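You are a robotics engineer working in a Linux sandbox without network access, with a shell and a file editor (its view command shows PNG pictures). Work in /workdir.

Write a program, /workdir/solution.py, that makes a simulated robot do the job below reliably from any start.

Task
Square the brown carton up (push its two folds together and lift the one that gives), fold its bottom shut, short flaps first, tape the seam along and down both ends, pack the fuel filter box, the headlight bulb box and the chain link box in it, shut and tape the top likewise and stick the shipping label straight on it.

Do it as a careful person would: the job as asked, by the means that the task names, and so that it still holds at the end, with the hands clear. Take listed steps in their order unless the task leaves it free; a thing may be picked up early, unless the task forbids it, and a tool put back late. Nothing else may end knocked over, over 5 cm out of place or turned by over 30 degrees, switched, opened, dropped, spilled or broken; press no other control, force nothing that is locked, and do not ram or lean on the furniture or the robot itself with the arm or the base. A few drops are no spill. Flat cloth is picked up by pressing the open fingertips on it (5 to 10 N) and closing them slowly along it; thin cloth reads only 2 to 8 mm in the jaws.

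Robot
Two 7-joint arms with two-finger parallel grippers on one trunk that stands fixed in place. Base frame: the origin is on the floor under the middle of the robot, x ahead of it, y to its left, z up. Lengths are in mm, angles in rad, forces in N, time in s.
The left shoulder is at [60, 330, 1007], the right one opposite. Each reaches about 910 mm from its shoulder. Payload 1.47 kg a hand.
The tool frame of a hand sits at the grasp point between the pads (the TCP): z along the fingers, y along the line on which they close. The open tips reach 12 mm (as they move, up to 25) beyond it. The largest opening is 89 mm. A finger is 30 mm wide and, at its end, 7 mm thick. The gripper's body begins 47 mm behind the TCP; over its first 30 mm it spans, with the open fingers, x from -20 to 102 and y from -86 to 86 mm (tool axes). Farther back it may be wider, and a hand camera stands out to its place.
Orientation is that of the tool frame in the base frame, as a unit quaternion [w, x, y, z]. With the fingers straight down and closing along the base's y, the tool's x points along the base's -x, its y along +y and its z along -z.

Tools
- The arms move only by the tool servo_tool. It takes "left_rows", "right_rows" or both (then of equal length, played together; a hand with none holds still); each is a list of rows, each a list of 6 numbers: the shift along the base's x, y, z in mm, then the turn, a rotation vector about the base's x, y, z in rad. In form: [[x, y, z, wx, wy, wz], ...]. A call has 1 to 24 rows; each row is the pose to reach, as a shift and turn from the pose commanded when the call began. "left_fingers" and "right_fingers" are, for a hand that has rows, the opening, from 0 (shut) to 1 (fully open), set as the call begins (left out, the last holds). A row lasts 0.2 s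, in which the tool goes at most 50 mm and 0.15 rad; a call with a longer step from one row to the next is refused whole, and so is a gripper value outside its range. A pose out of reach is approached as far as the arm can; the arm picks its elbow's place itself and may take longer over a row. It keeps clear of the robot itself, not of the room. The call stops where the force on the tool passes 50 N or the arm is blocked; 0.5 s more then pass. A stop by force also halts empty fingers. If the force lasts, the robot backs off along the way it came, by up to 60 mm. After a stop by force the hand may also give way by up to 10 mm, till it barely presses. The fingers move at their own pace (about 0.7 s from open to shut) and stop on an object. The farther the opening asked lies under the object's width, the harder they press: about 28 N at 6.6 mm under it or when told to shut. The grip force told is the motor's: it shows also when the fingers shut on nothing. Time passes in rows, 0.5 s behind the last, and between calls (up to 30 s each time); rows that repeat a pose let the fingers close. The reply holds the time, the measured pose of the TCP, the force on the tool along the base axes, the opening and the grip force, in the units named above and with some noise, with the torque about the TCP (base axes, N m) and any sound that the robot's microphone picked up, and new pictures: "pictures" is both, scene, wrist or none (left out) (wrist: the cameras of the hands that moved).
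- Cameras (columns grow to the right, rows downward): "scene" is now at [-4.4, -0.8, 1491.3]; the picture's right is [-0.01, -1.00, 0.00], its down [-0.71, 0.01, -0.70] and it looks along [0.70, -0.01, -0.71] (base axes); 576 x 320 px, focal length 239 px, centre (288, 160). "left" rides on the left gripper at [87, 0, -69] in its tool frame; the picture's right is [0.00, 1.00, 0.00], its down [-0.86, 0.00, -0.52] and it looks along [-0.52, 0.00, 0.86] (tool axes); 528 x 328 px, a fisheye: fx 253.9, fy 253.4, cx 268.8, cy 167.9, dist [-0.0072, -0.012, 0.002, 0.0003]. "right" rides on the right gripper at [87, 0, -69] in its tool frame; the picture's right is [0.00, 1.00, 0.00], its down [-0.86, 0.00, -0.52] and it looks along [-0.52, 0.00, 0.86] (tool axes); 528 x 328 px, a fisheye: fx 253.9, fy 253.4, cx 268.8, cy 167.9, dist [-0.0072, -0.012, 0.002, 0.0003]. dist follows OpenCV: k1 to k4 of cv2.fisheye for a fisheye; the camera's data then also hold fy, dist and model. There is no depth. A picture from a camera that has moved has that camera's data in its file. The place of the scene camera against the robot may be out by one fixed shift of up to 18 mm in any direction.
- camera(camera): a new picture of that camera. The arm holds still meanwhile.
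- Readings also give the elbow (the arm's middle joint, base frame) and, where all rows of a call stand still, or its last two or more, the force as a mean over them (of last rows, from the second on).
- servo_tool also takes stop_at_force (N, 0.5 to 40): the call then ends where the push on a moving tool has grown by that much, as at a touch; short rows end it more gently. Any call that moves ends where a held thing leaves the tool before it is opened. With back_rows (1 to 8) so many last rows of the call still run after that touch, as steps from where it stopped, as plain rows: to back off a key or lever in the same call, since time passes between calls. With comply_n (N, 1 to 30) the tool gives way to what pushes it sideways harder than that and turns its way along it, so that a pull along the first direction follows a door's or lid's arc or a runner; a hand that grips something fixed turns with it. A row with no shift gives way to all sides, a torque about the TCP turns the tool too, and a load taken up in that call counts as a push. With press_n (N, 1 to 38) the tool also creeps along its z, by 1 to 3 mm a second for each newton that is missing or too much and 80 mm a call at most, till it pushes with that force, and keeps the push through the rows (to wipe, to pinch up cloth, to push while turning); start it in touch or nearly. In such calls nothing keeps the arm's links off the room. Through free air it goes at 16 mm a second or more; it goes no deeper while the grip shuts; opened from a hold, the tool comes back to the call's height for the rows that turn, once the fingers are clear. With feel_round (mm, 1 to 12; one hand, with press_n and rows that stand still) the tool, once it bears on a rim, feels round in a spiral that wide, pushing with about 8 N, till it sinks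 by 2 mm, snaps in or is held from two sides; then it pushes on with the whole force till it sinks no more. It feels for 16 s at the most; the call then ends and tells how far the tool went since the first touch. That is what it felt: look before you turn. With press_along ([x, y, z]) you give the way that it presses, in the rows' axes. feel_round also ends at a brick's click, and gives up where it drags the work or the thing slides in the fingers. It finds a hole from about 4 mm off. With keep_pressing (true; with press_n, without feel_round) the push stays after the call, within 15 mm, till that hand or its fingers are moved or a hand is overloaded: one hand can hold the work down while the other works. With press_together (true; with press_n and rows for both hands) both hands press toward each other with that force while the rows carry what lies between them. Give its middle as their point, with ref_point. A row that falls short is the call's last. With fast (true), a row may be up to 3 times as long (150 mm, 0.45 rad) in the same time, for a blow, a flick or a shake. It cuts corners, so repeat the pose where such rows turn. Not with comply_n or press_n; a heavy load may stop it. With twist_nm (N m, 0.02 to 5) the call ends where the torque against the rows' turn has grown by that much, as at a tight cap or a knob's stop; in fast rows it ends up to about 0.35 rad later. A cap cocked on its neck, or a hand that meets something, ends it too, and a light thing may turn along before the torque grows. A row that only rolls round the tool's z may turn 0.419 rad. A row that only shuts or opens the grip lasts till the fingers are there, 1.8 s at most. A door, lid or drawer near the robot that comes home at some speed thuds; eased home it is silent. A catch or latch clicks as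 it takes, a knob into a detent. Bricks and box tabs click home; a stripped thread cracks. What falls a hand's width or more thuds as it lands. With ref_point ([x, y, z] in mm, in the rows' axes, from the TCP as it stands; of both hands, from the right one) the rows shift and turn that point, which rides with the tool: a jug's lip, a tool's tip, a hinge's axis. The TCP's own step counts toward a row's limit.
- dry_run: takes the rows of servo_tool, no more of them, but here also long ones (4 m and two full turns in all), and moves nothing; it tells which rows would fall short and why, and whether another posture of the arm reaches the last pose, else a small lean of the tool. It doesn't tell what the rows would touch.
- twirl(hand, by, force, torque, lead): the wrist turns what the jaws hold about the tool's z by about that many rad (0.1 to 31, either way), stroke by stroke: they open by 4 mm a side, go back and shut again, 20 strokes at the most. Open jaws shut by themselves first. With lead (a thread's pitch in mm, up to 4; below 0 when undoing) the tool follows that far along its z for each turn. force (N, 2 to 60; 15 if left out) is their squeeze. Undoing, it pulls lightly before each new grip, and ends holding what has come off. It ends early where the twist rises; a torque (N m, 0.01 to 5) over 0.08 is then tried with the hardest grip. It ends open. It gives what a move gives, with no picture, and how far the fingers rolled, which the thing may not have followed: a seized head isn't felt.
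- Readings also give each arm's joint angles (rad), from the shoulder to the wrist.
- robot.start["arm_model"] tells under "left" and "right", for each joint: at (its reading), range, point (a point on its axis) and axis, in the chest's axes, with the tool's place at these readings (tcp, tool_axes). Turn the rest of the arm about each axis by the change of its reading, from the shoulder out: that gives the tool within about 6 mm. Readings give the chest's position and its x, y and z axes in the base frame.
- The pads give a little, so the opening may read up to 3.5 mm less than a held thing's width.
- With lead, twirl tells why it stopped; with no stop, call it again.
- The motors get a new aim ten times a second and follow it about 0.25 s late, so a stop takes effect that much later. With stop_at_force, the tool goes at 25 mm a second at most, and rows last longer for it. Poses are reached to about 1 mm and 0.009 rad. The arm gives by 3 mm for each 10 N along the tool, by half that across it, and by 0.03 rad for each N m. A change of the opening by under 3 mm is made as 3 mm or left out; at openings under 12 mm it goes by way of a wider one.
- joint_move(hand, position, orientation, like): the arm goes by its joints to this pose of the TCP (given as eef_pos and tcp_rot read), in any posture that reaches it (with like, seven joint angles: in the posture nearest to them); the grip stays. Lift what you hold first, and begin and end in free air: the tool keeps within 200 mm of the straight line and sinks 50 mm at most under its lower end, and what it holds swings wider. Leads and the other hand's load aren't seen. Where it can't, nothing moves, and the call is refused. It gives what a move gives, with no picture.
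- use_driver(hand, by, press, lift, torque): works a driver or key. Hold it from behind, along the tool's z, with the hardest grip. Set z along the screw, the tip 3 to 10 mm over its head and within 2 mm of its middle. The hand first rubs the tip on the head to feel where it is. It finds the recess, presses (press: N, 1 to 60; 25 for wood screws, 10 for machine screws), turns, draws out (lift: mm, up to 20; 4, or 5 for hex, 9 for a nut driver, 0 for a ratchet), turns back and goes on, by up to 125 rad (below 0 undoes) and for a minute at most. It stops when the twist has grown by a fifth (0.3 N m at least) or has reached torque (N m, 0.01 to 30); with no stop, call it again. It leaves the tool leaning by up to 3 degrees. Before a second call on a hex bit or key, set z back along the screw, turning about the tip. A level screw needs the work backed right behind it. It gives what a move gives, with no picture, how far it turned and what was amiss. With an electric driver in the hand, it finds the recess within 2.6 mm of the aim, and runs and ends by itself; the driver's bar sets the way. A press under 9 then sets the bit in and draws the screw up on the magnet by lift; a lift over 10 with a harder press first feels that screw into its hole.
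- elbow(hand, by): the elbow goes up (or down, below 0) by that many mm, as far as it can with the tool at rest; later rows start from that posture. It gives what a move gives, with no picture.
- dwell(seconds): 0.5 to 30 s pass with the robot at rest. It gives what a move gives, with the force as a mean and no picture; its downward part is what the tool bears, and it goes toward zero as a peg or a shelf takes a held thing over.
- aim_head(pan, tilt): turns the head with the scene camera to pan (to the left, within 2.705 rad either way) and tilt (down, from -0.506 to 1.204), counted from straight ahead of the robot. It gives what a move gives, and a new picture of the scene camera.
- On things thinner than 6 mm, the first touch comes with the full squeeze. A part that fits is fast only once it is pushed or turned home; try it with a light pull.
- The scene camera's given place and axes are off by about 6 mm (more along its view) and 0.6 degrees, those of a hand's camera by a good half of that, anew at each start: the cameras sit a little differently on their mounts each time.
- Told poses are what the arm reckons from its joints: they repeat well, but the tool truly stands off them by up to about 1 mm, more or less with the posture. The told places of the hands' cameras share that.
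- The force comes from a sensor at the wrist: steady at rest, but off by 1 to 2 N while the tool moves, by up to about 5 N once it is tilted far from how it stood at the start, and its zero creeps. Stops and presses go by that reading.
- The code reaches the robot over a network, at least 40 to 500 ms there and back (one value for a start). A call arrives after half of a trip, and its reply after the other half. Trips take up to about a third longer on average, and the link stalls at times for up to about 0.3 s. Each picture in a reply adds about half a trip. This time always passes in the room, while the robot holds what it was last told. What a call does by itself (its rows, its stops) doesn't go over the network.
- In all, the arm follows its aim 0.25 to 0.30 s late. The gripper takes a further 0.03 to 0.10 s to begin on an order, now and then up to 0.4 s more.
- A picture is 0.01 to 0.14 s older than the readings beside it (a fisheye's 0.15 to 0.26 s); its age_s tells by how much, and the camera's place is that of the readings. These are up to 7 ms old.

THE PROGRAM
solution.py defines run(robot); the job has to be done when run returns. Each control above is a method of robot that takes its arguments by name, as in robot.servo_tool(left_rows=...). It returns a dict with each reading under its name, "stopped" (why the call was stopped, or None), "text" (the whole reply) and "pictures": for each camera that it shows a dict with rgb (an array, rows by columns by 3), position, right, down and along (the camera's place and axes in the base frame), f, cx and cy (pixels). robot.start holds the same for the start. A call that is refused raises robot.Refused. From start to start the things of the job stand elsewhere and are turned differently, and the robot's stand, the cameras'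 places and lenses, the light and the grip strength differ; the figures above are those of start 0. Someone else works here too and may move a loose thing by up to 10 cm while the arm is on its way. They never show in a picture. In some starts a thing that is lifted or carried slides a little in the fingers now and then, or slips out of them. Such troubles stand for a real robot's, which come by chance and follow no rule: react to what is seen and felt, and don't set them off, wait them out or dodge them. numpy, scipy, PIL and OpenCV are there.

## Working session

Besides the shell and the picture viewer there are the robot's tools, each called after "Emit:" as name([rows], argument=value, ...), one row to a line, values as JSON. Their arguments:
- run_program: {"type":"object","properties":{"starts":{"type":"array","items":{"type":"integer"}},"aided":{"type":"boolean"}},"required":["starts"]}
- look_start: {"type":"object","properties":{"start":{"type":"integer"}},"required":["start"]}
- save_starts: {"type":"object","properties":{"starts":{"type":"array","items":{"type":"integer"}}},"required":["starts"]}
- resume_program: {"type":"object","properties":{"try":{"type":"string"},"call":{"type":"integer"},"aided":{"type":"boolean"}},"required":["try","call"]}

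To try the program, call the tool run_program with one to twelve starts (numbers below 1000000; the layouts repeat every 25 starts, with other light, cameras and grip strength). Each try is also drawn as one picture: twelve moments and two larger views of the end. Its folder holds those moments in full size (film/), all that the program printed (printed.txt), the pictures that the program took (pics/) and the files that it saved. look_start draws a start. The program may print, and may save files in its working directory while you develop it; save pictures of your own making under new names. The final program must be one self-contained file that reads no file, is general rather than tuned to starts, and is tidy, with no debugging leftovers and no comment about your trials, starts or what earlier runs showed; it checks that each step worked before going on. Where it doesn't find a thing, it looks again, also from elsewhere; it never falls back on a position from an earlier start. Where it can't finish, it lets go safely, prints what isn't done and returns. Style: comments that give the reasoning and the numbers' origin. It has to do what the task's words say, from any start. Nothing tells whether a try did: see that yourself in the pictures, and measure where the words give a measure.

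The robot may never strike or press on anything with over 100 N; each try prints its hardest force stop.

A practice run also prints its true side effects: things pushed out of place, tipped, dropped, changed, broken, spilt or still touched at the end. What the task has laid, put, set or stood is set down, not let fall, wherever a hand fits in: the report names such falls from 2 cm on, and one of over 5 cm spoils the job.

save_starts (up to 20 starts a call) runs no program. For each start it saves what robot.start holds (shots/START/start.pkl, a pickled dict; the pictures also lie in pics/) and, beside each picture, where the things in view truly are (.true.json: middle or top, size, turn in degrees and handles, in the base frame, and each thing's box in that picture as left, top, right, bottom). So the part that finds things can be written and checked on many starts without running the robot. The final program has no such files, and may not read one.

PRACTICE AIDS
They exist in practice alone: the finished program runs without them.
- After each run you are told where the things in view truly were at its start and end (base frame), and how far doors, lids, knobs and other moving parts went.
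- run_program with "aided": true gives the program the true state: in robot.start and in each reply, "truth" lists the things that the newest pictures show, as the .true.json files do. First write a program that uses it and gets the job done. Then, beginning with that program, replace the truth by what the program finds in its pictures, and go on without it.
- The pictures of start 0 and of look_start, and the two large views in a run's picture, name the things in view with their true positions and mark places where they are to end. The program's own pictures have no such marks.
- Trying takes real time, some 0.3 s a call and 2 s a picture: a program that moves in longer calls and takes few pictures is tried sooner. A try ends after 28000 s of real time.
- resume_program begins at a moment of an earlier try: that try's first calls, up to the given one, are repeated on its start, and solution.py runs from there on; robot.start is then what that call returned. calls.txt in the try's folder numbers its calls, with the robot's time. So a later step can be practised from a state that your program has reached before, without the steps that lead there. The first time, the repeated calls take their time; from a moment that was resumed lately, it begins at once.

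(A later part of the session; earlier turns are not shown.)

```bash
cd /workdir; cat prog/a_base.py prog/c_poses.py
```

```text
"""Erects, tapes, packs and labels a shipping carton with two arms.

The flat carton is opened by its folds into a lying tube and stood bottom up. Its flaps are folded and held by the
left hand while the right one rolls the tape gun over them. Two quarter turns set it on its bottom; it is packed,
shut and taped in the same way, and labelled. Each step is checked by sight, force or sound, and tried again after
a new look if it failed.

Lengths are in mm, forces in N, angles in degrees. A pose is (position, rotation matrix). The carton's axes are
x across the seam (away from the robot), y along the seam (to the left) and z up, from the middle of its four walls.
"""
import contextlib
import itertools
import math
from collections import namedtuple

import cv2
import numpy as np
from numpy.linalg import norm
from scipy.spatial.transform import Rotation


class Setback(Exception):
    """A step did not come out as planned; it may be tried again after a new look."""


# ================================================================ geometry

def V(*values):
    return np.array(values, float)


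X, Y, UP = np.eye(3)


def sind(angle):
    return math.sin(math.radians(angle))


def cosd(angle):
    return math.cos(math.radians(angle))


def wrap(angle):
    return (angle + 180) % 360 - 180


def unit(v):
    return v / norm(v)


def heading(v):
    return math.degrees(math.atan2(v[1], v[0]))


def Ry(angle):
    c, s = cosd(angle), sind(angle)
    return V([c, 0, s], [0, 1, 0], [-s, 0, c])


def Rz(angle):
    c, s = cosd(angle), sind(angle)
    return V([c, -s, 0], [s, c, 0], [0, 0, 1])


def turn_between(Ra, Rb):
    """The rotation vector (rad) that takes one orientation to another."""
    return Rotation.from_matrix(Rb @ Ra.T).as_rotvec()


def turned(R, rotation_vector):
    return Rotation.from_rotvec(rotation_vector).as_matrix() @ R


def moved(pose, shift):
    return pose[0] + shift, pose[1]


def blend(a, b, part):
    return a[0] + (b[0] - a[0]) * part, turned(a[1], turn_between(a[1], b[1]) * part)


def ori(azimuth, tilt=0, roll=0):
    """Fingers down, then swung by tilt toward the azimuth. With no roll the camera is on that side."""
    return Rz(azimuth) @ Ry(-tilt) @ np.diag([1., -1., -1.]) @ Rz(roll)


def put(point, R, offset):
    """The pose that brings a point of the tool (offset, in tool axes) to a point of the room."""
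    return point - R @ V(*offset), R


class Place(namedtuple('Place', 'p yaw')):
    """Where a thing stands: a point on the table and a turn about the vertical."""

    def at(self, x=0, y=0, z=0):
        return self.p + self.vector(x, y, z)

    def vector(self, x, y, z):
        return Rz(self.yaw) @ V(x, y, z)

    def shifted(self, x=0, y=0):
        return Place(self.at(x, y), self.yaw)

    def raised(self, z):
        return Place(self.at(z=z), self.yaw)


# ================================================================ the robot (from its description and arm model)

LEFT, RIGHT = HANDS = 'left', 'right'
SIDE = {LEFT: 1, RIGHT: -1}
SHOULDER = {LEFT: V(60, 330, 1007), RIGHT: V(60, -330, 1007)}
OPEN = 89
TIP = 24.6                      # the shut fingertips, beyond the TCP
EDGE, FINGER = 15, 7            # half a finger's width, and its thickness
WRIST, WRIST_OFFSET = 247, 76   # the sixth joint lies this far behind and beside the TCP
CAMERA = V(87, 0, -69)
CAMERA_AXES = {'right': Y, 'down': V(-0.856, 0, -0.517), 'along': V(-0.517, 0, 0.856)}


def tip_reach(gap):
    """The fingers swing on links, so their tips stand out less as they open."""
    return float(np.interp(gap, [0, 30, 45, 60, 75, OPEN], [TIP, 25.3, 24, 21.5, 17.7, 12.5]))


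def wrist_place(hand, pose):
    """Where the sixth joint comes to lie: off the tool's axis, toward the shoulder."""
    z = pose[1][:, 2]
    back = pose[0] - WRIST * z
    out = back - SHOULDER[hand]
    return back - WRIST_OFFSET * unit(out - z * (out @ z))


def in_reach(hand, pose):
    """Upper arm and forearm make 649 mm; 625 leaves the elbow a little bent."""
    return norm(wrist_place(hand, pose) - SHOULDER[hand]) < 625


def leaned_into_reach(hand, pose):
    """The pose, tilted about the TCP as far as it takes to bring the wrist within reach."""
    axis = unit(np.cross(pose[0] - SHOULDER[hand], UP))
    leaned = [(pose[0], turned(pose[1], axis * angle)) for angle in np.arange(0, 1, .05)]
    return next((other for other in leaned if in_reach(hand, other)), pose)


def hand_points(pose, gap):
    """Points on the outside of a gripper."""
    tip, half = tip_reach(gap), gap / 2
    finger = [(half + out, tip - back) for out, back in ((0, 0), (FINGER, 0), (8, 30), (16, 45), (34, 58))]
    knuckle = 52 + .8 * half, -38 - .6 * half
    points = [(x, y, z) for x in (-EDGE, 0, EDGE) for y, z in (*finger, knuckle)]
    points += [(x, y, z) for y in (0, 45) for x, z in ((-20, -47), (20, -47), (-38, -80), (38, -80))]  # body
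    points += [(102, 20, -58), (72, 20, -75), (-62, 25, -105), (-62, 25, -145)]                 # camera and plug
    points = V(*points)
    return np.vstack([points, points * [1, -1, 1]]) @ pose[1].T + pose[0]


# ================================================================ the things (sizes as measured on them)

TABLE = 800
BOARD = 3.5
HALF_L, HALF_W = 105, 75            # the carton's inside; its creases lie on the inner faces
SHORT_HINGE, LONG_HINGE = 44, 48    # from the middle to the creases of the short and the long flaps
FLAP = 76
LID = LONG_HINGE + BOARD            # from the middle to a shut end
RIM = LONG_HINGE + FLAP             # from the middle to an open end
FOLD = HALF_L + HALF_W              # from the middle of the flat carton to either fold
LYING = HALF_W + BOARD              # height of the middle when the carton lies on a long wall
LABEL_HEIGHT = 75                   # the 114 x 76 label lies on a stand, with its near end sticking out

FLAT, GUN, LABEL = 'flat carton', 'tape gun', 'label'
Box = namedtuple('Box', 'colour length width height')
BOXES = {'fuel filter box': Box('yellow', 100, 50, 45),
         'headlight bulb box': Box('blue', 85, 45, 40),
         'chain link box': Box('green', 65, 40, 28)}

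# The gun lies on its side, with x along its handle toward the nose. It is gripped close to its weight.
GUN_HANDLE = 23                 # its width
GUN_GRIP = V(35, 0, 33)
HUB, HUB_RADIUS = V(130, 27, 52.5), 37.5
ROLLER = V(236, -33, 29.5)
# How the gun sits in the jaws: slid so far toward its nose, and with the hand tilted so much toward it.
Seat = namedtuple('Seat', 'slide tilt')

# An upright block on the table, with its outline widened and rounded off by a radius.
Block = namedtuple('Block', 'place half_x half_y height radius', defaults=[0])


def blocks_of(name, place):
    """The room that a loose thing takes up."""
    if name in BOXES:
        box = BOXES[name]
        return [Block(place, box.length / 2, box.width / 2, box.height)]
    if name == FLAT:
        return [Block(place, RIM, FOLD, 3 * BOARD)]
    if name == LABEL:       # with the column and the foot of its stand
        return [Block(place.shifted(5), 63, 39, LABEL_HEIGHT + 2), Block(place.shifted(18), 55, 55, 15)]
    return [Block(place.shifted(10), 70, 12, 42),               # the gun's handle,
            Block(place.shifted(130, 28), 0, 0, 58, 56),        # roll
            Block(place.shifted(215, -15), 20, 15, 58, 15)]     # and nose


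def clearance(points, blocks):
    """The least distance from the points to the blocks; 0 if one is inside."""
    least = math.inf
    for block in blocks:
        local = (points - block.place.p) @ Rz(block.place.yaw)
        aside = norm(np.maximum(abs(local[:, :2]) - (block.half_x, block.half_y), 0), axis=1) - block.radius
        least = min(least, np.hypot(np.maximum(aside, 0), np.maximum(local[:, 2] - block.height, 0)).min())
    return least


def footprint(place, half_x, half_y):
    """Points over a rectangle on the table, 26 mm apart at most, so that no box can stand between them."""
    xs, ys = (np.linspace(-h, h, int(h / 13) + 2) for h in (half_x, half_y))
    return (xs[:, None, None] * X + ys[None, :, None] * Y).reshape(-1, 3) @ Rz(place.yaw).T + place.p

# ================================================================ how the hands meet the work

def view_pose(hand, target, distance):
    """A pose whose camera has the target in the part of the picture that the fingers leave free."""
    azimuth = heading(target - SHOULDER[hand]) if hand == LEFT else 0
    aim = V(-sind(19), 0, cosd(19))     # 12 degrees above the picture's middle
    for tilt in range(19, 60, 5):       # straight down where the arm reaches, else aslant
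        pose = put(target, ori(azimuth, tilt), CAMERA + aim * distance)
        if in_reach(hand, pose):
            break
    return pose


def pressing(point, azimuth, tilt, gap=0, finger=0):
    """The lower edge of tilted fingertips on a point: the middle of the jaws, or the inner face of one (+1, -1)."""
    return put(point, ori(azimuth, tilt), (-EDGE, finger * gap / 2, tip_reach(gap)))


def carton_block(place, stance):
    return Block(place, RIM if stance is TUBE else LYING, HALF_L + BOARD, stance.top)


# ---------------------------------------------------------------- the flat carton

STOP = FOLD + 7     # where the left fingers wait for the left fold
APART = 36          # and how far off their fold the right ones start
SLIDE = 100         # the carton is slid right as it opens, so that its overbend (150 cos 45) needs no more room


def swung(flat, end, angle):
    """Pushed sideways near one end (+1 or -1), a sheet turns about a point 80 mm beyond its middle."""
    return Place(flat.at(y=-80 * end), flat.yaw + angle).shifted(y=80 * end)


def swing_pose(flat, end, sense, back=0):
    """Shut fingers against the flap tips near one end, on the side from which they turn the carton in this sense."""
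    return put(flat.at(end * sense * (RIM + EDGE - 1 + back), 155 * end, 2.5), ori(0), (0, 0, TIP))


def squaring_poses(flat, angle, squeeze):
    """Both hands at the folds, with the short walls raised by the angle.

    The folds only give if they are pushed at the height of their creases (3.5 and 9.5 mm), so each hand bears with
    one edge of a tilted fingertip. The right jaws are 25 mm open, so that they straddle their fold as it rises.
    """
    stop = STOP - np.interp(angle, [25, 85], [0, SLIDE])
    left = flat.at(0, stop, np.interp(angle, [25, 85], [BOARD, 15]))
    radius = 2 * HALF_W - squeeze
    right = flat.at(0, stop - 2 * HALF_L - radius * cosd(angle), max(BOARD + radius * sind(angle), 9.5))
    left_tilt, right_tilt = np.interp(angle, [25, 85], [14, 42]), np.interp(angle, [60, 100], [15, 6])
    return {LEFT: put(left, ori(flat.yaw - 90, left_tilt, -90), (0, FINGER, TIP)),
            RIGHT: put(right, ori(flat.yaw + 90, right_tilt, 90), (0, 25 / 2, tip_reach(25)))}


def feeling_poses(flat):
    """Both hands on the table beside the folds, with the right one far enough off for its jaws to open."""
    poses = squaring_poses(flat, 0, -APART)
    return {hand: moved(pose, (TABLE - hand_points(pose, 0)[:, 2].min()) * UP) for hand, pose in poses.items()}


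def squared_place(flat):
    return flat.shifted(y=STOP - SLIDE - HALF_L)


# ---------------------------------------------------------------- turning and folding

LEAST_LEAN = 20     # of the right hand at the end of a quarter turn; its camera then stays above the label
HIGH_GRIP = 15      # how far above its middle the hands hold a carton that comes to stand low
WIDE = 130          # from the middle to fingers that clear the short walls
TIGHT = 100         # and to fingers that hold them: 8 mm of squeeze a side make 10 N


def clamp_poses(point, yaw, lean, half):
    """Shut fingertips against both short walls, half mm to either side of a point.

    The left ones bear with one corner, as a pivot. The right ones bear with a whole edge, which turns the carton
    as they lean.
    """
    axis = Rz(yaw) @ Y
    tilt = 45 - .6 * min(yaw, 0)        # keeps the right wrist from coming too near its shoulder
    return {LEFT: put(point + half * axis, ori(yaw - 90, 42, -70), (EDGE, FINGER, TIP)),
            RIGHT: put(point - half * axis, Rz(yaw) @ Ry(lean) @ ori(90, tilt, 90), (0, -FINGER, TIP))}


def on_flap(middle, inward, angle, radius, aside):
    """A point on the outside of the flap that folds toward inward (carton axes), radius mm from its crease."""
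    crease = LONG_HINGE * UP - HALF_W * inward if inward[0] else SHORT_HINGE * UP - HALF_L * inward
    along, outward = cosd(angle) * UP + sind(angle) * inward, sind(angle) * UP - cosd(angle) * inward
    return middle.at(*crease + radius * along + BOARD * outward + aside * (Y if inward[0] else X))


def left_flap_pose(middle, angle):
    """The end face of the shut left fingers rolls over the flap, from its upper edge to its lower one."""
    upper = angle < 32
    point = on_flap(middle, -Y, angle, np.interp(angle, [32, 90], [68, 56]) - (0 if upper else 2 * EDGE), -12)
    return put(point, ori(middle.yaw - 90, 90 - 32), (EDGE if upper else -EDGE, 0, TIP))


def right_flap_pose(middle, angle):
    """One finger of the open right hand folds this flap, and the other comes down on the left flap.

    Both short flaps are met 12 mm this side of their middle, which leaves the far flap room to come in.
    """
    return pressing(on_flap(middle, Y, angle, HALF_L - OPEN / 2, -12), middle.yaw, 10, OPEN, 1)


def far_flap_pose(middle, angle, above):
    """The edge of the shut left fingers across the far flap's tip, beside the right hand."""
    return put(on_flap(middle, -X, angle, FLAP, 65) + above * UP, ori(middle.yaw - 90, 38, -90), (0, -FINGER, TIP))


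def near_flap_pose(middle, angle):
    """One finger of the left hand, 48 mm open, folds the near flap, and the other comes down on the far flap."""
    return pressing(on_flap(middle, X, angle, HALF_W - 24, 70), middle.yaw - 90, 45, 48, 1)


# ---------------------------------------------------------------- taping

GUN_TILT = 45               # of the hand on the handle; so the wrist has the range for the whole stroke
# The handle's angle above the way along the seam. The gun's plate clears the first wall from 85 degrees on,
# and the last one up to 45.
STEEP_PITCH, LOW_PITCH = 95, 40
# How far the roller gives way (mm per N, carton axes): the arm's give, and the wrist's on a lever of 200 mm.
ROLLER_GIVE = {STEEP_PITCH: V([0, 0, 0], [0, 1.4, 0], [0, 0, .35]),
               LOW_PITCH: V([0, 0, 0], [0, 1.3, -.47], [0, -.47, .55])}
TAPE_HOLDS = -30            # with the roller this far along, a third of the seam is stuck and holds the flaps
# Half a turn of the wrist stands the gun on its nose; this is midway, where the arm has the most range. The roller
# stays just over the table all the while, so that the heavy gun can't fall far.
HALF_RAISED = V(610, -680, TABLE + 50), ori(0, GUN_TILT, -90) @ ori(0, GUN_TILT).T


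def at_pitch(values, pitch):
    """What is known for the steep and the low pitch, for one between them."""
    part = (pitch - LOW_PITCH) / (STEEP_PITCH - LOW_PITCH)
    return part * values[STEEP_PITCH] + (1 - part) * values[LOW_PITCH]


def gun_grasp(gun, seat):
    """The right hand on the gun where it lies."""
    return gun_hand((gun.at(*ROLLER), Rz(gun.yaw)), seat)


def gun_hand(gun_pose, seat):
    """The hand's pose for a pose of the gun, which is that of its roller."""
    roller, axes = gun_pose
    return roller - axes @ (ROLLER - GUN_GRIP + seat.slide * X), axes @ ori(0, seat.tilt)


def held_gun(pose, seat):
    """The converse of gun_hand."""
    axes = pose[1] @ ori(0, seat.tilt).T
    return pose[0] + axes @ (ROLLER - GUN_GRIP + seat.slide * X), axes


def on_seam(middle, y, z, pitch):
    """The gun upright in the plane of the seam, with its roller at (y, z)."""
    nose = -(cosd(pitch) * Y + sind(pitch) * UP)
    return middle.at(0, y, z), Rz(middle.yaw) @ np.column_stack([nose, np.cross(-X, nose), -X])


def tape_stroke():
    """(roller's middle, surface normal, pitch) in carton axes: 60 mm up the right end, along the seam, 60 mm down.

    The roller is 12.5 mm in radius and the creases are notched, so it rounds a corner on an arc of 18 mm.
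    """
    def point(y, z, slope, pitch):
        normal = sind(slope) * Y + cosd(slope) * UP
        return V(0, y, z) + 18 * normal, normal, pitch
    return ([point(-102, z, -90, STEEP_PITCH) for z in (-10, 0, 12, 24, 36)]
            + [point(-102, 46, slope, np.interp(slope, [-90, 0], [STEEP_PITCH, 85])) for slope in range(-90, 1, 15)]
            + [point(y, 46, 0, np.interp(y, [TAPE_HOLDS, 10, 85], [85, 78, LOW_PITCH])) for y in range(-90, 91, 15)]
            + [point(102, 46, slope, LOW_PITCH) for slope in range(0, 91, 15)]
            + [point(102, z, 90, LOW_PITCH) for z in (40, 32, 22, 11, 0, -10)])


def way_aside(middle):
    """Poses that take the left hand off the seam and down on the near flap, 58 mm from the seam.

    It lies down in the plane of its arm, so that the wrist bends downward, under the right forearm. Then it swings
    and rolls out of the way of the right hand's camera.
    """
    point = middle.at(-58, 0, LID)
    azimuth = heading(point - SHOULDER[LEFT])
    hold = put(point, ori(azimuth + 20, 72, 50), (-EDGE, FINGER, TIP))
    return [*(pressing(point + V(-45, 55, 25), azimuth, tilt) for tilt in (35, 70)), moved(hold, V(-20, 15, 25)), hold]


# ---------------------------------------------------------------- packing

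# In the carton the gripper (147 mm wide round the largest box) fits only on the middle line, so the boxes go end to
# end and on top of each other. The tilt, and the grip off the box's middle, keep camera and plug off the flaps.
Slot = namedtuple('Slot', 'y tilt grip')
SLOTS = Slot(48, 0, 13), Slot(-53, 25, -18)
FLOOR, CEILING = 2 * BOARD, LID + SHORT_HINGE       # the inside of the shut carton, over the table
WIDEST_GAP = 52.5                                   # that the knuckles have room for between the long walls


def box_grasp(box, place, tilt, grip, cant=0):
    """The fingertips 18 mm down the sides of a box, with the camera toward its yaw.

    The hand tilts along the box, grips it so far off its middle, and may cant sideways, away from a neighbour.
    """
    R = Rz(place.yaw + 90) @ Ry(cant) @ ori(-90, tilt)
    return put(place.at(grip, 0, box.height - 18), R, (0, 0, tip_reach(box.width)))


def slot_pose(carton, box, slot, floor):
    """The left hand with a box in or above a slot, its bottom so high.

    An upright hand is out of reach high up, so there it leans back; the box then keeps that much off the wall.
    """
    place = Place(carton.at(0, slot.y, floor), carton.yaw - 90)
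    lean = 0 if slot.tilt else np.interp(floor, [60, 145], [0, 20])
    return box_grasp(box, place.shifted(lean), slot.tilt + lean, slot.grip)


# ---------------------------------------------------------------- labelling

# The left hand lies down and rises here, close in and in the plane of its arm. So its wrist always bends the same
# way: up for taking the label, and down, where it reaches farther, for laying it on.
LEVEL = V(525, 125, 1010), ori(-24, 85, -90)
STEEP = V(525, 125, 1070), ori(-24, 35, -90)


def label_grasp(label, height, tilt, skew):
    """Jaws one above the other, 18 mm over the label's near end and skew degrees off its length."""
    return put(label.at(-39, 0, height), ori(label.yaw + skew, tilt, -90), (0, 0, TIP))


def label_approach(label, skew):
    """The jaws slide over the label, aslant to keep the knuckles off the table.

    They rise before they shut, or they would lever it against its stand.
    """
    return [label_grasp(label.shifted(x), LABEL_HEIGHT + z, 62, skew) for x, z in ((-35, -6), (0, -4), (0, 7))]


def pinch_skew(label, carton):
    """The least skew at which the hand clears the carton on its way to the label, and its wrist isn't over it."""
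    for skew in range(0, -31, -3):
        points = np.vstack([hand_points(pose, 30) for pose in label_approach(label, skew)])
        if label.yaw + skew < 24 and clearance(points, [carton_block(carton, TOP_TAPED)]) > 22:
            break
    return skew


def label_target(carton):
    """Lengthwise on the far top flap, as the carton's leaflet shows it, and 8 mm in from the edge."""
    return Place(carton.at(32), carton.yaw - 90)


def label_pat(label, along, above):
    """The right fingers, 30 mm open, on the label on the carton."""
    return pressing(label.at(along, 0, TOP_TAPED.top + above), label.yaw + 180, 35, 30)
```

```bash
cd /workdir; cat prog/d_arms.py prog/e_work.py
```

```text
# ================================================================ moving

# Out of each other's way, and higher than the standing carton.
REST = {LEFT: (V(450, 260, 1130), ori(-30, 25)), RIGHT: (V(450, -560, 1130), ori(20, 25))}

# Joint angles (rad): the usual posture, and those for taping. The right elbow out leaves the last joint its range,
# and the left elbow back lets the right forearm pass.
ELBOW_UP = 0, -.2, 0, 1.7, 0, 1.3, 0
ELBOW_OUT = 1, -.8, -.8, 2.2, -.7, .9, -1
ELBOW_BACK = .95, .6, -.75, 2.2, .7, -.7, -.9

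ARM_GIVE = .6       # mm per N, of an arm pressing down with tilted fingers
MOST_ROWS = 24      # in one call
LADEN = {'step': 30, 'turn': .1}    # the pace with something in the hand, two thirds of the usual one


class Arms:
    """The robot's controls, in absolute poses."""

    def __init__(self, robot):
        self.robot = robot
        self.readings = dict(robot.start)
        self.aim = {hand: self.pose(hand) for hand in HANDS}    # the commanded poses
        self.holding = dict.fromkeys(HANDS)                     # the pose in which to put a held thing back
        self.mount = dict.fromkeys(HANDS, np.zeros(3))          # how far the cameras sit off their told places
        self.cast = dict.fromkeys(HANDS, 0)                     # and how they tint their pictures
        self.pressure = {}                                      # the upward force that a pressing hand should read
        self.heard = ''                                         # all sounds since it was last emptied

    def call(self, control, **arguments):
        reply = getattr(self.robot, control)(**arguments)
        self.readings.update(reply)
        self.heard += str(reply.get('heard', ''))
        for hand in HANDS:
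            if self.holding[hand] and self.gap(hand) < 10:      # half of the thinnest load, the gun's handle
                self.holding[hand], self.aim[hand] = None, self.pose(hand)
                raise Setback(f'the {hand} hand has lost its load')
        return reply

    def pose(self, hand):
        w, x, y, z = self.readings[hand + '_tcp_rot']
        return V(*self.readings[hand + '_eef_pos']), Rotation.from_quat([x, y, z, w]).as_matrix()

    def force(self, hand):
        return V(*self.readings[hand + '_force'])

    def gap(self, hand):
        return self.readings[hand + '_finger_gap']

    def wait(self, seconds=.5):
        self.call('dwell', seconds=seconds)

    def unwind(self, hand, pose, posture=ELBOW_UP):
        """Goes by the joints to a pose; the posture's first angle counts from the pose's direction."""
        x, y, z, w = Rotation.from_matrix(pose[1]).as_quat().tolist()
        swing = -SIDE[hand] * math.radians(heading(pose[0] - SHOULDER[hand]))
        for _ in range(2):
            try:
                self.call('joint_move', hand=hand, position=pose[0].tolist(), orientation=[w, x, y, z],
                          like=[swing + posture[0], *posture[1:]])
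                break
            except self.robot.Refused:      # the joints' way would swing too wide: get nearer first
                self.move(hand, pose)
                self.call('elbow', hand=hand, by=200)
        self.wait()
        self.aim[hand] = self.pose(hand)

    def rows(self, stages, step, turn):
        """The stages, cut into rows of step mm and turn rad at most."""
        rows, last = [], self.aim
        for stage in stages:
            count = math.ceil(max(max(norm(p - last[hand][0]) / step, norm(turn_between(last[hand][1], R)) / turn, 1)
                                  for hand, (p, R) in stage.items()))
            rows += [{hand: blend(last[hand], stage[hand], (i + 1) / count) for hand in stage} for i in range(count)]
            last = stage
        return rows

    def path(self, stages, gaps=None, step=45, turn=.14, touch=None):
        """Takes one hand or both through the stages, each {hand: pose}; the usual pace is just under the robot's most.

        With touch (N) it ends at a contact, and tells whether there was one.
        """
        hands, rows = list(stages[0]), self.rows(stages, step, turn)
        for first in range(0, len(rows), MOST_ROWS):
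            batch = rows[first:first + MOST_ROWS]
            arguments = {'stop_at_force': touch} if touch else {}
            for hand in hands:
                p, R = self.aim[hand]
                arguments[hand + '_rows'] = [np.r_[row[hand][0] - p, turn_between(R, row[hand][1])].tolist()
                                             for row in batch]
                if gaps and not first:
                    arguments[hand + '_fingers'] = gaps[hand] / OPEN
            reply = self.call('servo_tool', **arguments)
            stopped = reply['stopped'] or ('out of reach' in reply['text'] and 'a pose is out of reach')
            if not stopped:
                self.aim.update(batch[-1])
                continue
            self.aim.update({hand: self.pose(hand) for hand in hands})
            if 'left the tool' in stopped and not any(self.holding[hand] for hand in hands):
                # Only card that lay between open fingers has come away: go on from the nearest row.
                done = np.argmin([sum(norm(row[hand][0] - self.aim[hand][0]) for hand in hands) for row in batch])
                return self.path(rows[first + done:], None, step, turn, touch)
            if touch and 'as was asked' in stopped:
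                return True
            raise Setback(stopped)
        return False

    def move(self, hand, *poses, gap=None, **pace):
        return self.path([{hand: pose} for pose in poses], None if gap is None else {hand: gap}, **pace)

    def shift(self, hand, by, **pace):
        return self.move(hand, moved(self.aim[hand], by), **pace)

    def grip(self, hand, gap):
        self.move(hand, self.aim[hand], gap=min(gap, OPEN))

    def travel(self, goals, over, gaps=None, **pace):
        """Takes the hands to {hand: pose}: up to the height over, across, and down."""
        stages = [{}, {}, {}]
        for hand, goal in goals.items():
            if norm(self.force(hand)) < 3 and norm(self.aim[hand][0] - self.pose(hand)[0]) > 5:
                self.aim[hand] = self.pose(hand)        # it has given way, as both hands do at a touch of either
            start, end = (moved(pose, max(over - pose[0][2], 0) * UP) for pose in (self.aim[hand], goal))
            # Half way as seen from the resting hand, so that the wrist never takes the way past its limit.
            rest = REST[hand][1]
            half = turned(rest, (turn_between(rest, start[1]) + turn_between(rest, end[1])) / 2)
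            for stage, pose in zip(stages, (start, ((start[0] + end[0]) / 2, half), end)):
                stage[hand] = leaned_into_reach(hand, pose)
        self.path([*stages, goals], gaps, **pace)

    def rest(self, hand):
        """Takes a hand aside. Its elbow drifts from move to move, and is set right here, in free air."""
        if norm(self.aim[hand][0] - REST[hand][0]) > 5:
            with contextlib.suppress(Setback):      # where the straight way is barred, the joints find another
                self.travel({hand: REST[hand]}, REST[hand][0][2])
            self.unwind(hand, REST[hand])

    def bear(self, hand, pose, newtons, idle=None):
        """Presses down where the pose just touches; tells how far below it the hand came.

        idle is the upward force read in free air, if the hand isn't there now.
        """
        self.pressure[hand] = newtons + (self.force(hand)[2] if idle is None else idle)
        self.move(hand, moved(pose, -ARM_GIVE * newtons * UP), step=8)
        self.keep_bearing(hand)
        return pose[0][2] - self.pose(hand)[0][2]

    def keep_bearing(self, hand):
        """Brings a pressing hand to within 2 N of its force, which is as good as the sensor."""
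        for _ in range(8):
            missing = self.pressure[hand] - self.force(hand)[2]
            if abs(missing) < 2:
                break
            self.shift(hand, -np.clip(ARM_GIVE * missing, -5, 4) * UP)

    def picture(self, hand):
        self.wait()     # the arm is still settling after a move, and a picture is up to 0.26 s old
        pic = self.call('camera', camera=hand)['pictures'][hand]
        return dict(pic, position=V(*pic['position']) + self.pose(hand)[1] @ self.mount[hand], cast=self.cast[hand])

    def calibrate(self, hand, point):
        """Finds how a camera sits, from the open fingertips against three patches of bright table near a point."""
        pics = []
        for shift in (V(0, 70, 250), V(-50, 0, 250), V(0, -70, 250)):
            self.move(hand, (point + shift, ori(0, 45)), gap=OPEN)
            pics.append(self.picture(hand))
        self.mount[hand] = mount_error(pics)


# ================================================================ finding things, and room to work in

WORK_DEPTH = 395        # of the table's front part; behind it stand things that are no part of the job
SEARCH_DISTANCE, SEARCH_REACH = 480, 330        # from so far off, a picture shows that much to either side

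# From where the table is searched: each hand's own half first, then the rest of what it can see.
STATIONS = {LEFT: [V(610, 110, TABLE), V(560, -100, TABLE), V(680, 300, TABLE)],
            RIGHT: [V(610, -380, TABLE), V(580, -620, TABLE), V(560, -120, TABLE)]}


class Workplace(Arms):
    """What is known of the table and the things on it."""

    def __init__(self, robot):
        super().__init__(robot)
        self.places = {}                        # the loose things on the table, as last seen
        self.near_edge = self.left_edge = None
        self.carton = self.stance = None        # once it is squared
        self.hold = None                        # where the left hand holds the shut flaps down: 'seam' or 'aside'

    def over(self):
        """A height of the TCP at which the fingers, and a box in them, pass over everything."""
        return TABLE + (self.stance.top if self.stance else LABEL_HEIGHT) + 75

    def look(self, hand, target, distance):
        self.travel({hand: view_pose(hand, target, distance)}, self.over(), {hand: OPEN})
        return self.picture(hand)

    def survey(self):
        """Calibrates both hand cameras, and finds the table's edges and all things of the job."""
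        for hand in HANDS:
            self.unwind(hand, view_pose(hand, STATIONS[hand][0], SEARCH_DISTANCE))
        for hand, other, tone, names in ((LEFT, RIGHT, WOOD, [*BOXES, LABEL]), (RIGHT, LEFT, CARD, [GUN, FLAT])):
            station = STATIONS[hand][0]
            self.rest(other)
            self.calibrate(hand, station)
            pic = self.look(hand, station, SEARCH_DISTANCE)
            pic['cast'] = self.cast[hand] = colour_cast(pic, tone)
            if hand == LEFT:
                self.near_edge, self.left_edge = table_edges(pic, station)
            for name in names:
                self.locate(name, spot(pic, name, station, SEARCH_REACH))

    def locate(self, name, glimpse=None):
        """Looks closely where a thing was last seen, and searches the table if it isn't there."""
        hand, distance = (RIGHT, 370) if name in (FLAT, GUN) else (LEFT, 320)
        place = glimpse or self.places.get(name)
        for station in [None, *STATIONS[hand]]:
            if station is not None:
                place = spot(self.look(hand, station, SEARCH_DISTANCE), name, station, SEARCH_REACH)
            if place:       # it may be moved by 100 mm while the hand is on its way
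                place = spot(self.look(hand, place.p, distance), name, place.p, 120)
            if place:
                self.places[name] = place
                return place
        raise Setback(f'the {name} is nowhere to be seen')

    def measure(self, *stances):
        """Looks at the carton, from two places if need be. Notes where it is and which of the stances fits best."""
        if not self.hold:
            self.rest(LEFT)
        for aside, farther in ((0, 0), (-60, 70)):
            target = self.carton.at(0, self.stance.aside + aside, self.stance.top)
            pic = self.look(RIGHT, target, self.stance.distance + farther)
            for reach, spread in ((25, 8), (125, 40)):      # where it was left, then where it may have been moved to
                fits = [(*match(pic, stance.model, self.carton.raised(stance.top), reach, spread), stance)
                        for stance in stances]
                score, place, stance = max(fits, key=lambda fit: fit[0] - fit[2].least)
                if score > stance.least:
                    self.carton, self.stance = place.raised(-stance.top), stance
                    return pic
        raise Setback(f'the carton is not seen {stances[0].name}')

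    def blocks(self, names):
        return [block for name in names if name in self.places for block in blocks_of(name, self.places[name])]

    def others(self, name):
        """All that stands about one thing."""
        carton = [carton_block(self.carton, self.stance)] if self.stance else []
        return self.blocks(set(self.places) - {name}) + carton

    def find_room(self, wish, points, stages, feet, toll=lambda place: 0):
        """The place nearest to wish for some work, and the points that it needs free there; or None.

        For the work at wish, points are what the carton sweeps, stages the hands' poses, and feet the points that
        have to be over the table. Label and gun must be 6 mm clear, and should be 15; a box can be moved, which
        counts as 50 mm of way. toll tells what else speaks against a place, also in mm.
        """
        poses = [item for stage in stages for item in stage.items()]
        points = np.vstack([points] + [hand_points(pose, 25) for _, pose in poses])
        back = Block(Place(V(self.near_edge + WORK_DEPTH + 300, 0, TABLE), 0), 300, 1000, 60)
        fixed, boxes = self.blocks([LABEL, GUN]) + [back], self.blocks(BOXES)
        least, best = math.inf, None
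        for shift in sorted((V(x, y, 0) for x, y in itertools.product(range(-250, 251, 10), repeat=2)), key=norm):
            if norm(shift) >= least:
                break
            if min(foot[0] for foot in feet) + shift[0] < self.near_edge:
                continue
            if not all(in_reach(hand, moved(pose, shift)) for hand, pose in poses):
                continue
            place, needed = Place(wish.p + shift, wish.yaw), points + shift
            free, in_the_way = clearance(needed, fixed), sum(clearance(needed, [box]) < 10 for box in boxes)
            cost = norm(shift) + 8 * max(15 - free, 0) + 50 * in_the_way + toll(place)
            if free > 6 and cost < least:
                least, best = cost, (place, needed)
        return best


# ================================================================ picking up and setting down

LIFT = 80       # of a thing that is picked up; it then clears the label's stand


class Handling(Workplace):
    """Takes hold of the boxes and the tape gun, and puts them down again."""

    def close_in(self, hand, name, grasp, hover):
        """Hovers over a thing until it is seen where it was expected: someone may have moved it meanwhile."""
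        for _ in range(4):
            expected = self.places[name]
            self.travel({hand: moved(grasp(), hover * UP)}, self.over(), {hand: OPEN})
            place = spot_near(self.picture(hand), name, expected, allowance=.05)
            self.places[name] = place or self.locate(name)
            if place and norm(place.p - expected.p) < 8:
                return
        raise Setback(f'the {name} is not where it was seen')

    def reach_down(self, hand, name, pose):
        if self.move(hand, pose, touch=5) and self.pose(hand)[0][2] > pose[0][2] + 4:
            raise Setback(f'the fingers met something above the {name}')

    def confirm(self, hand, name, place, tolerance):
        """A last look, from the fingers, that the thing was not moved while they came down."""
        seen = spot_near(self.picture(hand), name, place, allowance=.08)
        if not seen or norm(seen.p - place.p) > tolerance:
            raise Setback(f'the {name} is not at the fingers as planned')

    def take(self, hand, name, widths):
        """Shuts the jaws and lifts; their gap has to be one of the thing's widths, less 1.5 mm that the pads give."""
        self.grip(hand, 0)
        if all(abs(self.gap(hand) + 1.5 - width) > 4 for width in widths):
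            self.grip(hand, widths[0] + 20)
            raise Setback(f'the jaws missed the {name}')
        self.holding[hand] = self.aim[hand]
        self.shift(hand, LIFT * UP, step=15)

    def lower(self, hand, pose, deeper=8):
        """Lowers the held thing till it is borne; tells whether that was at the pose, or 18 mm above after a slide."""
        self.wait()
        borne = (self.move(hand, moved(pose, 10 * UP), touch=6)
                 or self.move(hand, moved(pose, -deeper * UP), step=2, touch=3))
        return borne and self.pose(hand)[0][2] - pose[0][2] < 18

    def release(self, hand, gap):
        self.holding[hand] = None
        self.grip(hand, gap)

    def put_back(self, hand):
        """Sets the held thing, if any, down in its place: a box over the carton, the gun low beside it."""
        pose = self.holding[hand]
        if pose:
            over, play = (self.over(), 14) if hand == LEFT else (0, 35)
            self.travel({hand: moved(pose, 40 * UP)}, over, **LADEN)
            self.lower(hand, pose)
            self.release(hand, self.gap(hand) + play)
            self.shift(hand, LIFT * UP)

    def box_grip(self, name, ways, margin=3):
        """Of the ways (turn, tilt, grip, cant) to hold a box, the best one: (pose, opening, way), or None.

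        Room round the hand and play in the jaws speak for a way; a twisted wrist and a slanting hand against it.
        """
        box, place, blocks = BOXES[name], self.places[name], self.others(name)
        best, most = None, -math.inf
        for way, play in itertools.product(ways, (24, 14)):
            turn, tilt, grip, cant = way
            pose = box_grasp(box, Place(place.p, place.yaw + turn), tilt, grip, cant)
            opening = (box.length if turn % 180 else box.width) + play
            twist = abs(wrap(place.yaw + turn - heading(place.p - SHOULDER[LEFT])))
            if opening > OPEN or twist > 125 or not in_reach(LEFT, moved(pose, LIFT * UP)):
                continue
            points = hand_points(pose, opening)
            free = clearance(points, blocks)
            merit = min(free, 15) + play / 2 - twist / 20 - tilt / 10 - abs(cant)
            if free > margin and points[:, 2].min() >= TABLE and merit > most:
                best, most = (pose, opening, way), merit
        return best

    def pick_box(self, name, ways):
        """Lifts a box with the left hand, and tells in which of the ways."""
        def plan():
            found = self.box_grip(name, ways)
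            if not found:
                raise Setback(f'the fingers have no room at the {name}')
            return found
        self.rest(RIGHT)
        self.close_in(LEFT, name, lambda: plan()[0], LIFT)
        box, (pose, opening, way) = BOXES[name], plan()
        self.move(LEFT, moved(pose, LIFT * UP), gap=opening)
        self.reach_down(LEFT, name, pose)
        turn, *_, cant = way
        widths = [box.length] if turn % 180 else [box.width, box.height]
        self.take(LEFT, name, [width + 14 * abs(sind(cant)) for width in widths])       # canted jaws stand wider
        self.confirm(LEFT, name, self.places[name].raised(LIFT), 9)     # down on the table the label may hide it
        return way

    def park(self, name, keep_free):
        """Moves a box to an open spot on the left of the table, lengthwise to the arm."""
        box, blocks = BOXES[name], self.others(name)

        def merit(place):       # 70 mm all round are enough for the knuckles; then the nearer to the arm the better
            room = min(clearance(footprint(place, box.length / 2, box.width / 2), blocks),
                       clearance(keep_free, blocks_of(name, place)))
            return min(room, 70) - norm(place.p - V(500, 250, TABLE)) / 20
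        grid = itertools.product(np.arange(self.near_edge + 65, 690, 20), np.arange(60, self.left_edge - 50, 20))
        target = max((Place(V(*xy, TABLE), 0) for xy in grid if norm(xy - SHOULDER[LEFT][:2]) > 410), key=merit)
        ways = itertools.product((0, 90, 180, 270), (0, 20, 40), (0, -15), range(-24, 25, 6))
        turn, *way = self.pick_box(name, list(ways))
        self.holding[LEFT] = box_grasp(box, Place(target.p, -(turn % 180)), *way)
        self.put_back(LEFT)
        self.places[name] = target

    def clear_away(self, points):
        """Parks the boxes that stand among the points, the leftmost first; tells whether there were any."""
        names = [name for name in BOXES if clearance(points, self.blocks([name])) < 10]
        for name in sorted(names, key=lambda name: -self.places[name].p[1]):
            self.park(name, points)
        return bool(names)

    def let_go(self):
        """Frees the hands without dropping or dragging anything; only a hand that holds the flaps down stays."""
        for hand in (RIGHT,) if self.hold else (RIGHT, LEFT):
            for action in (self.put_back, self.rest):
                with contextlib.suppress(Setback, self.robot.Refused):
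                    action(hand)
```

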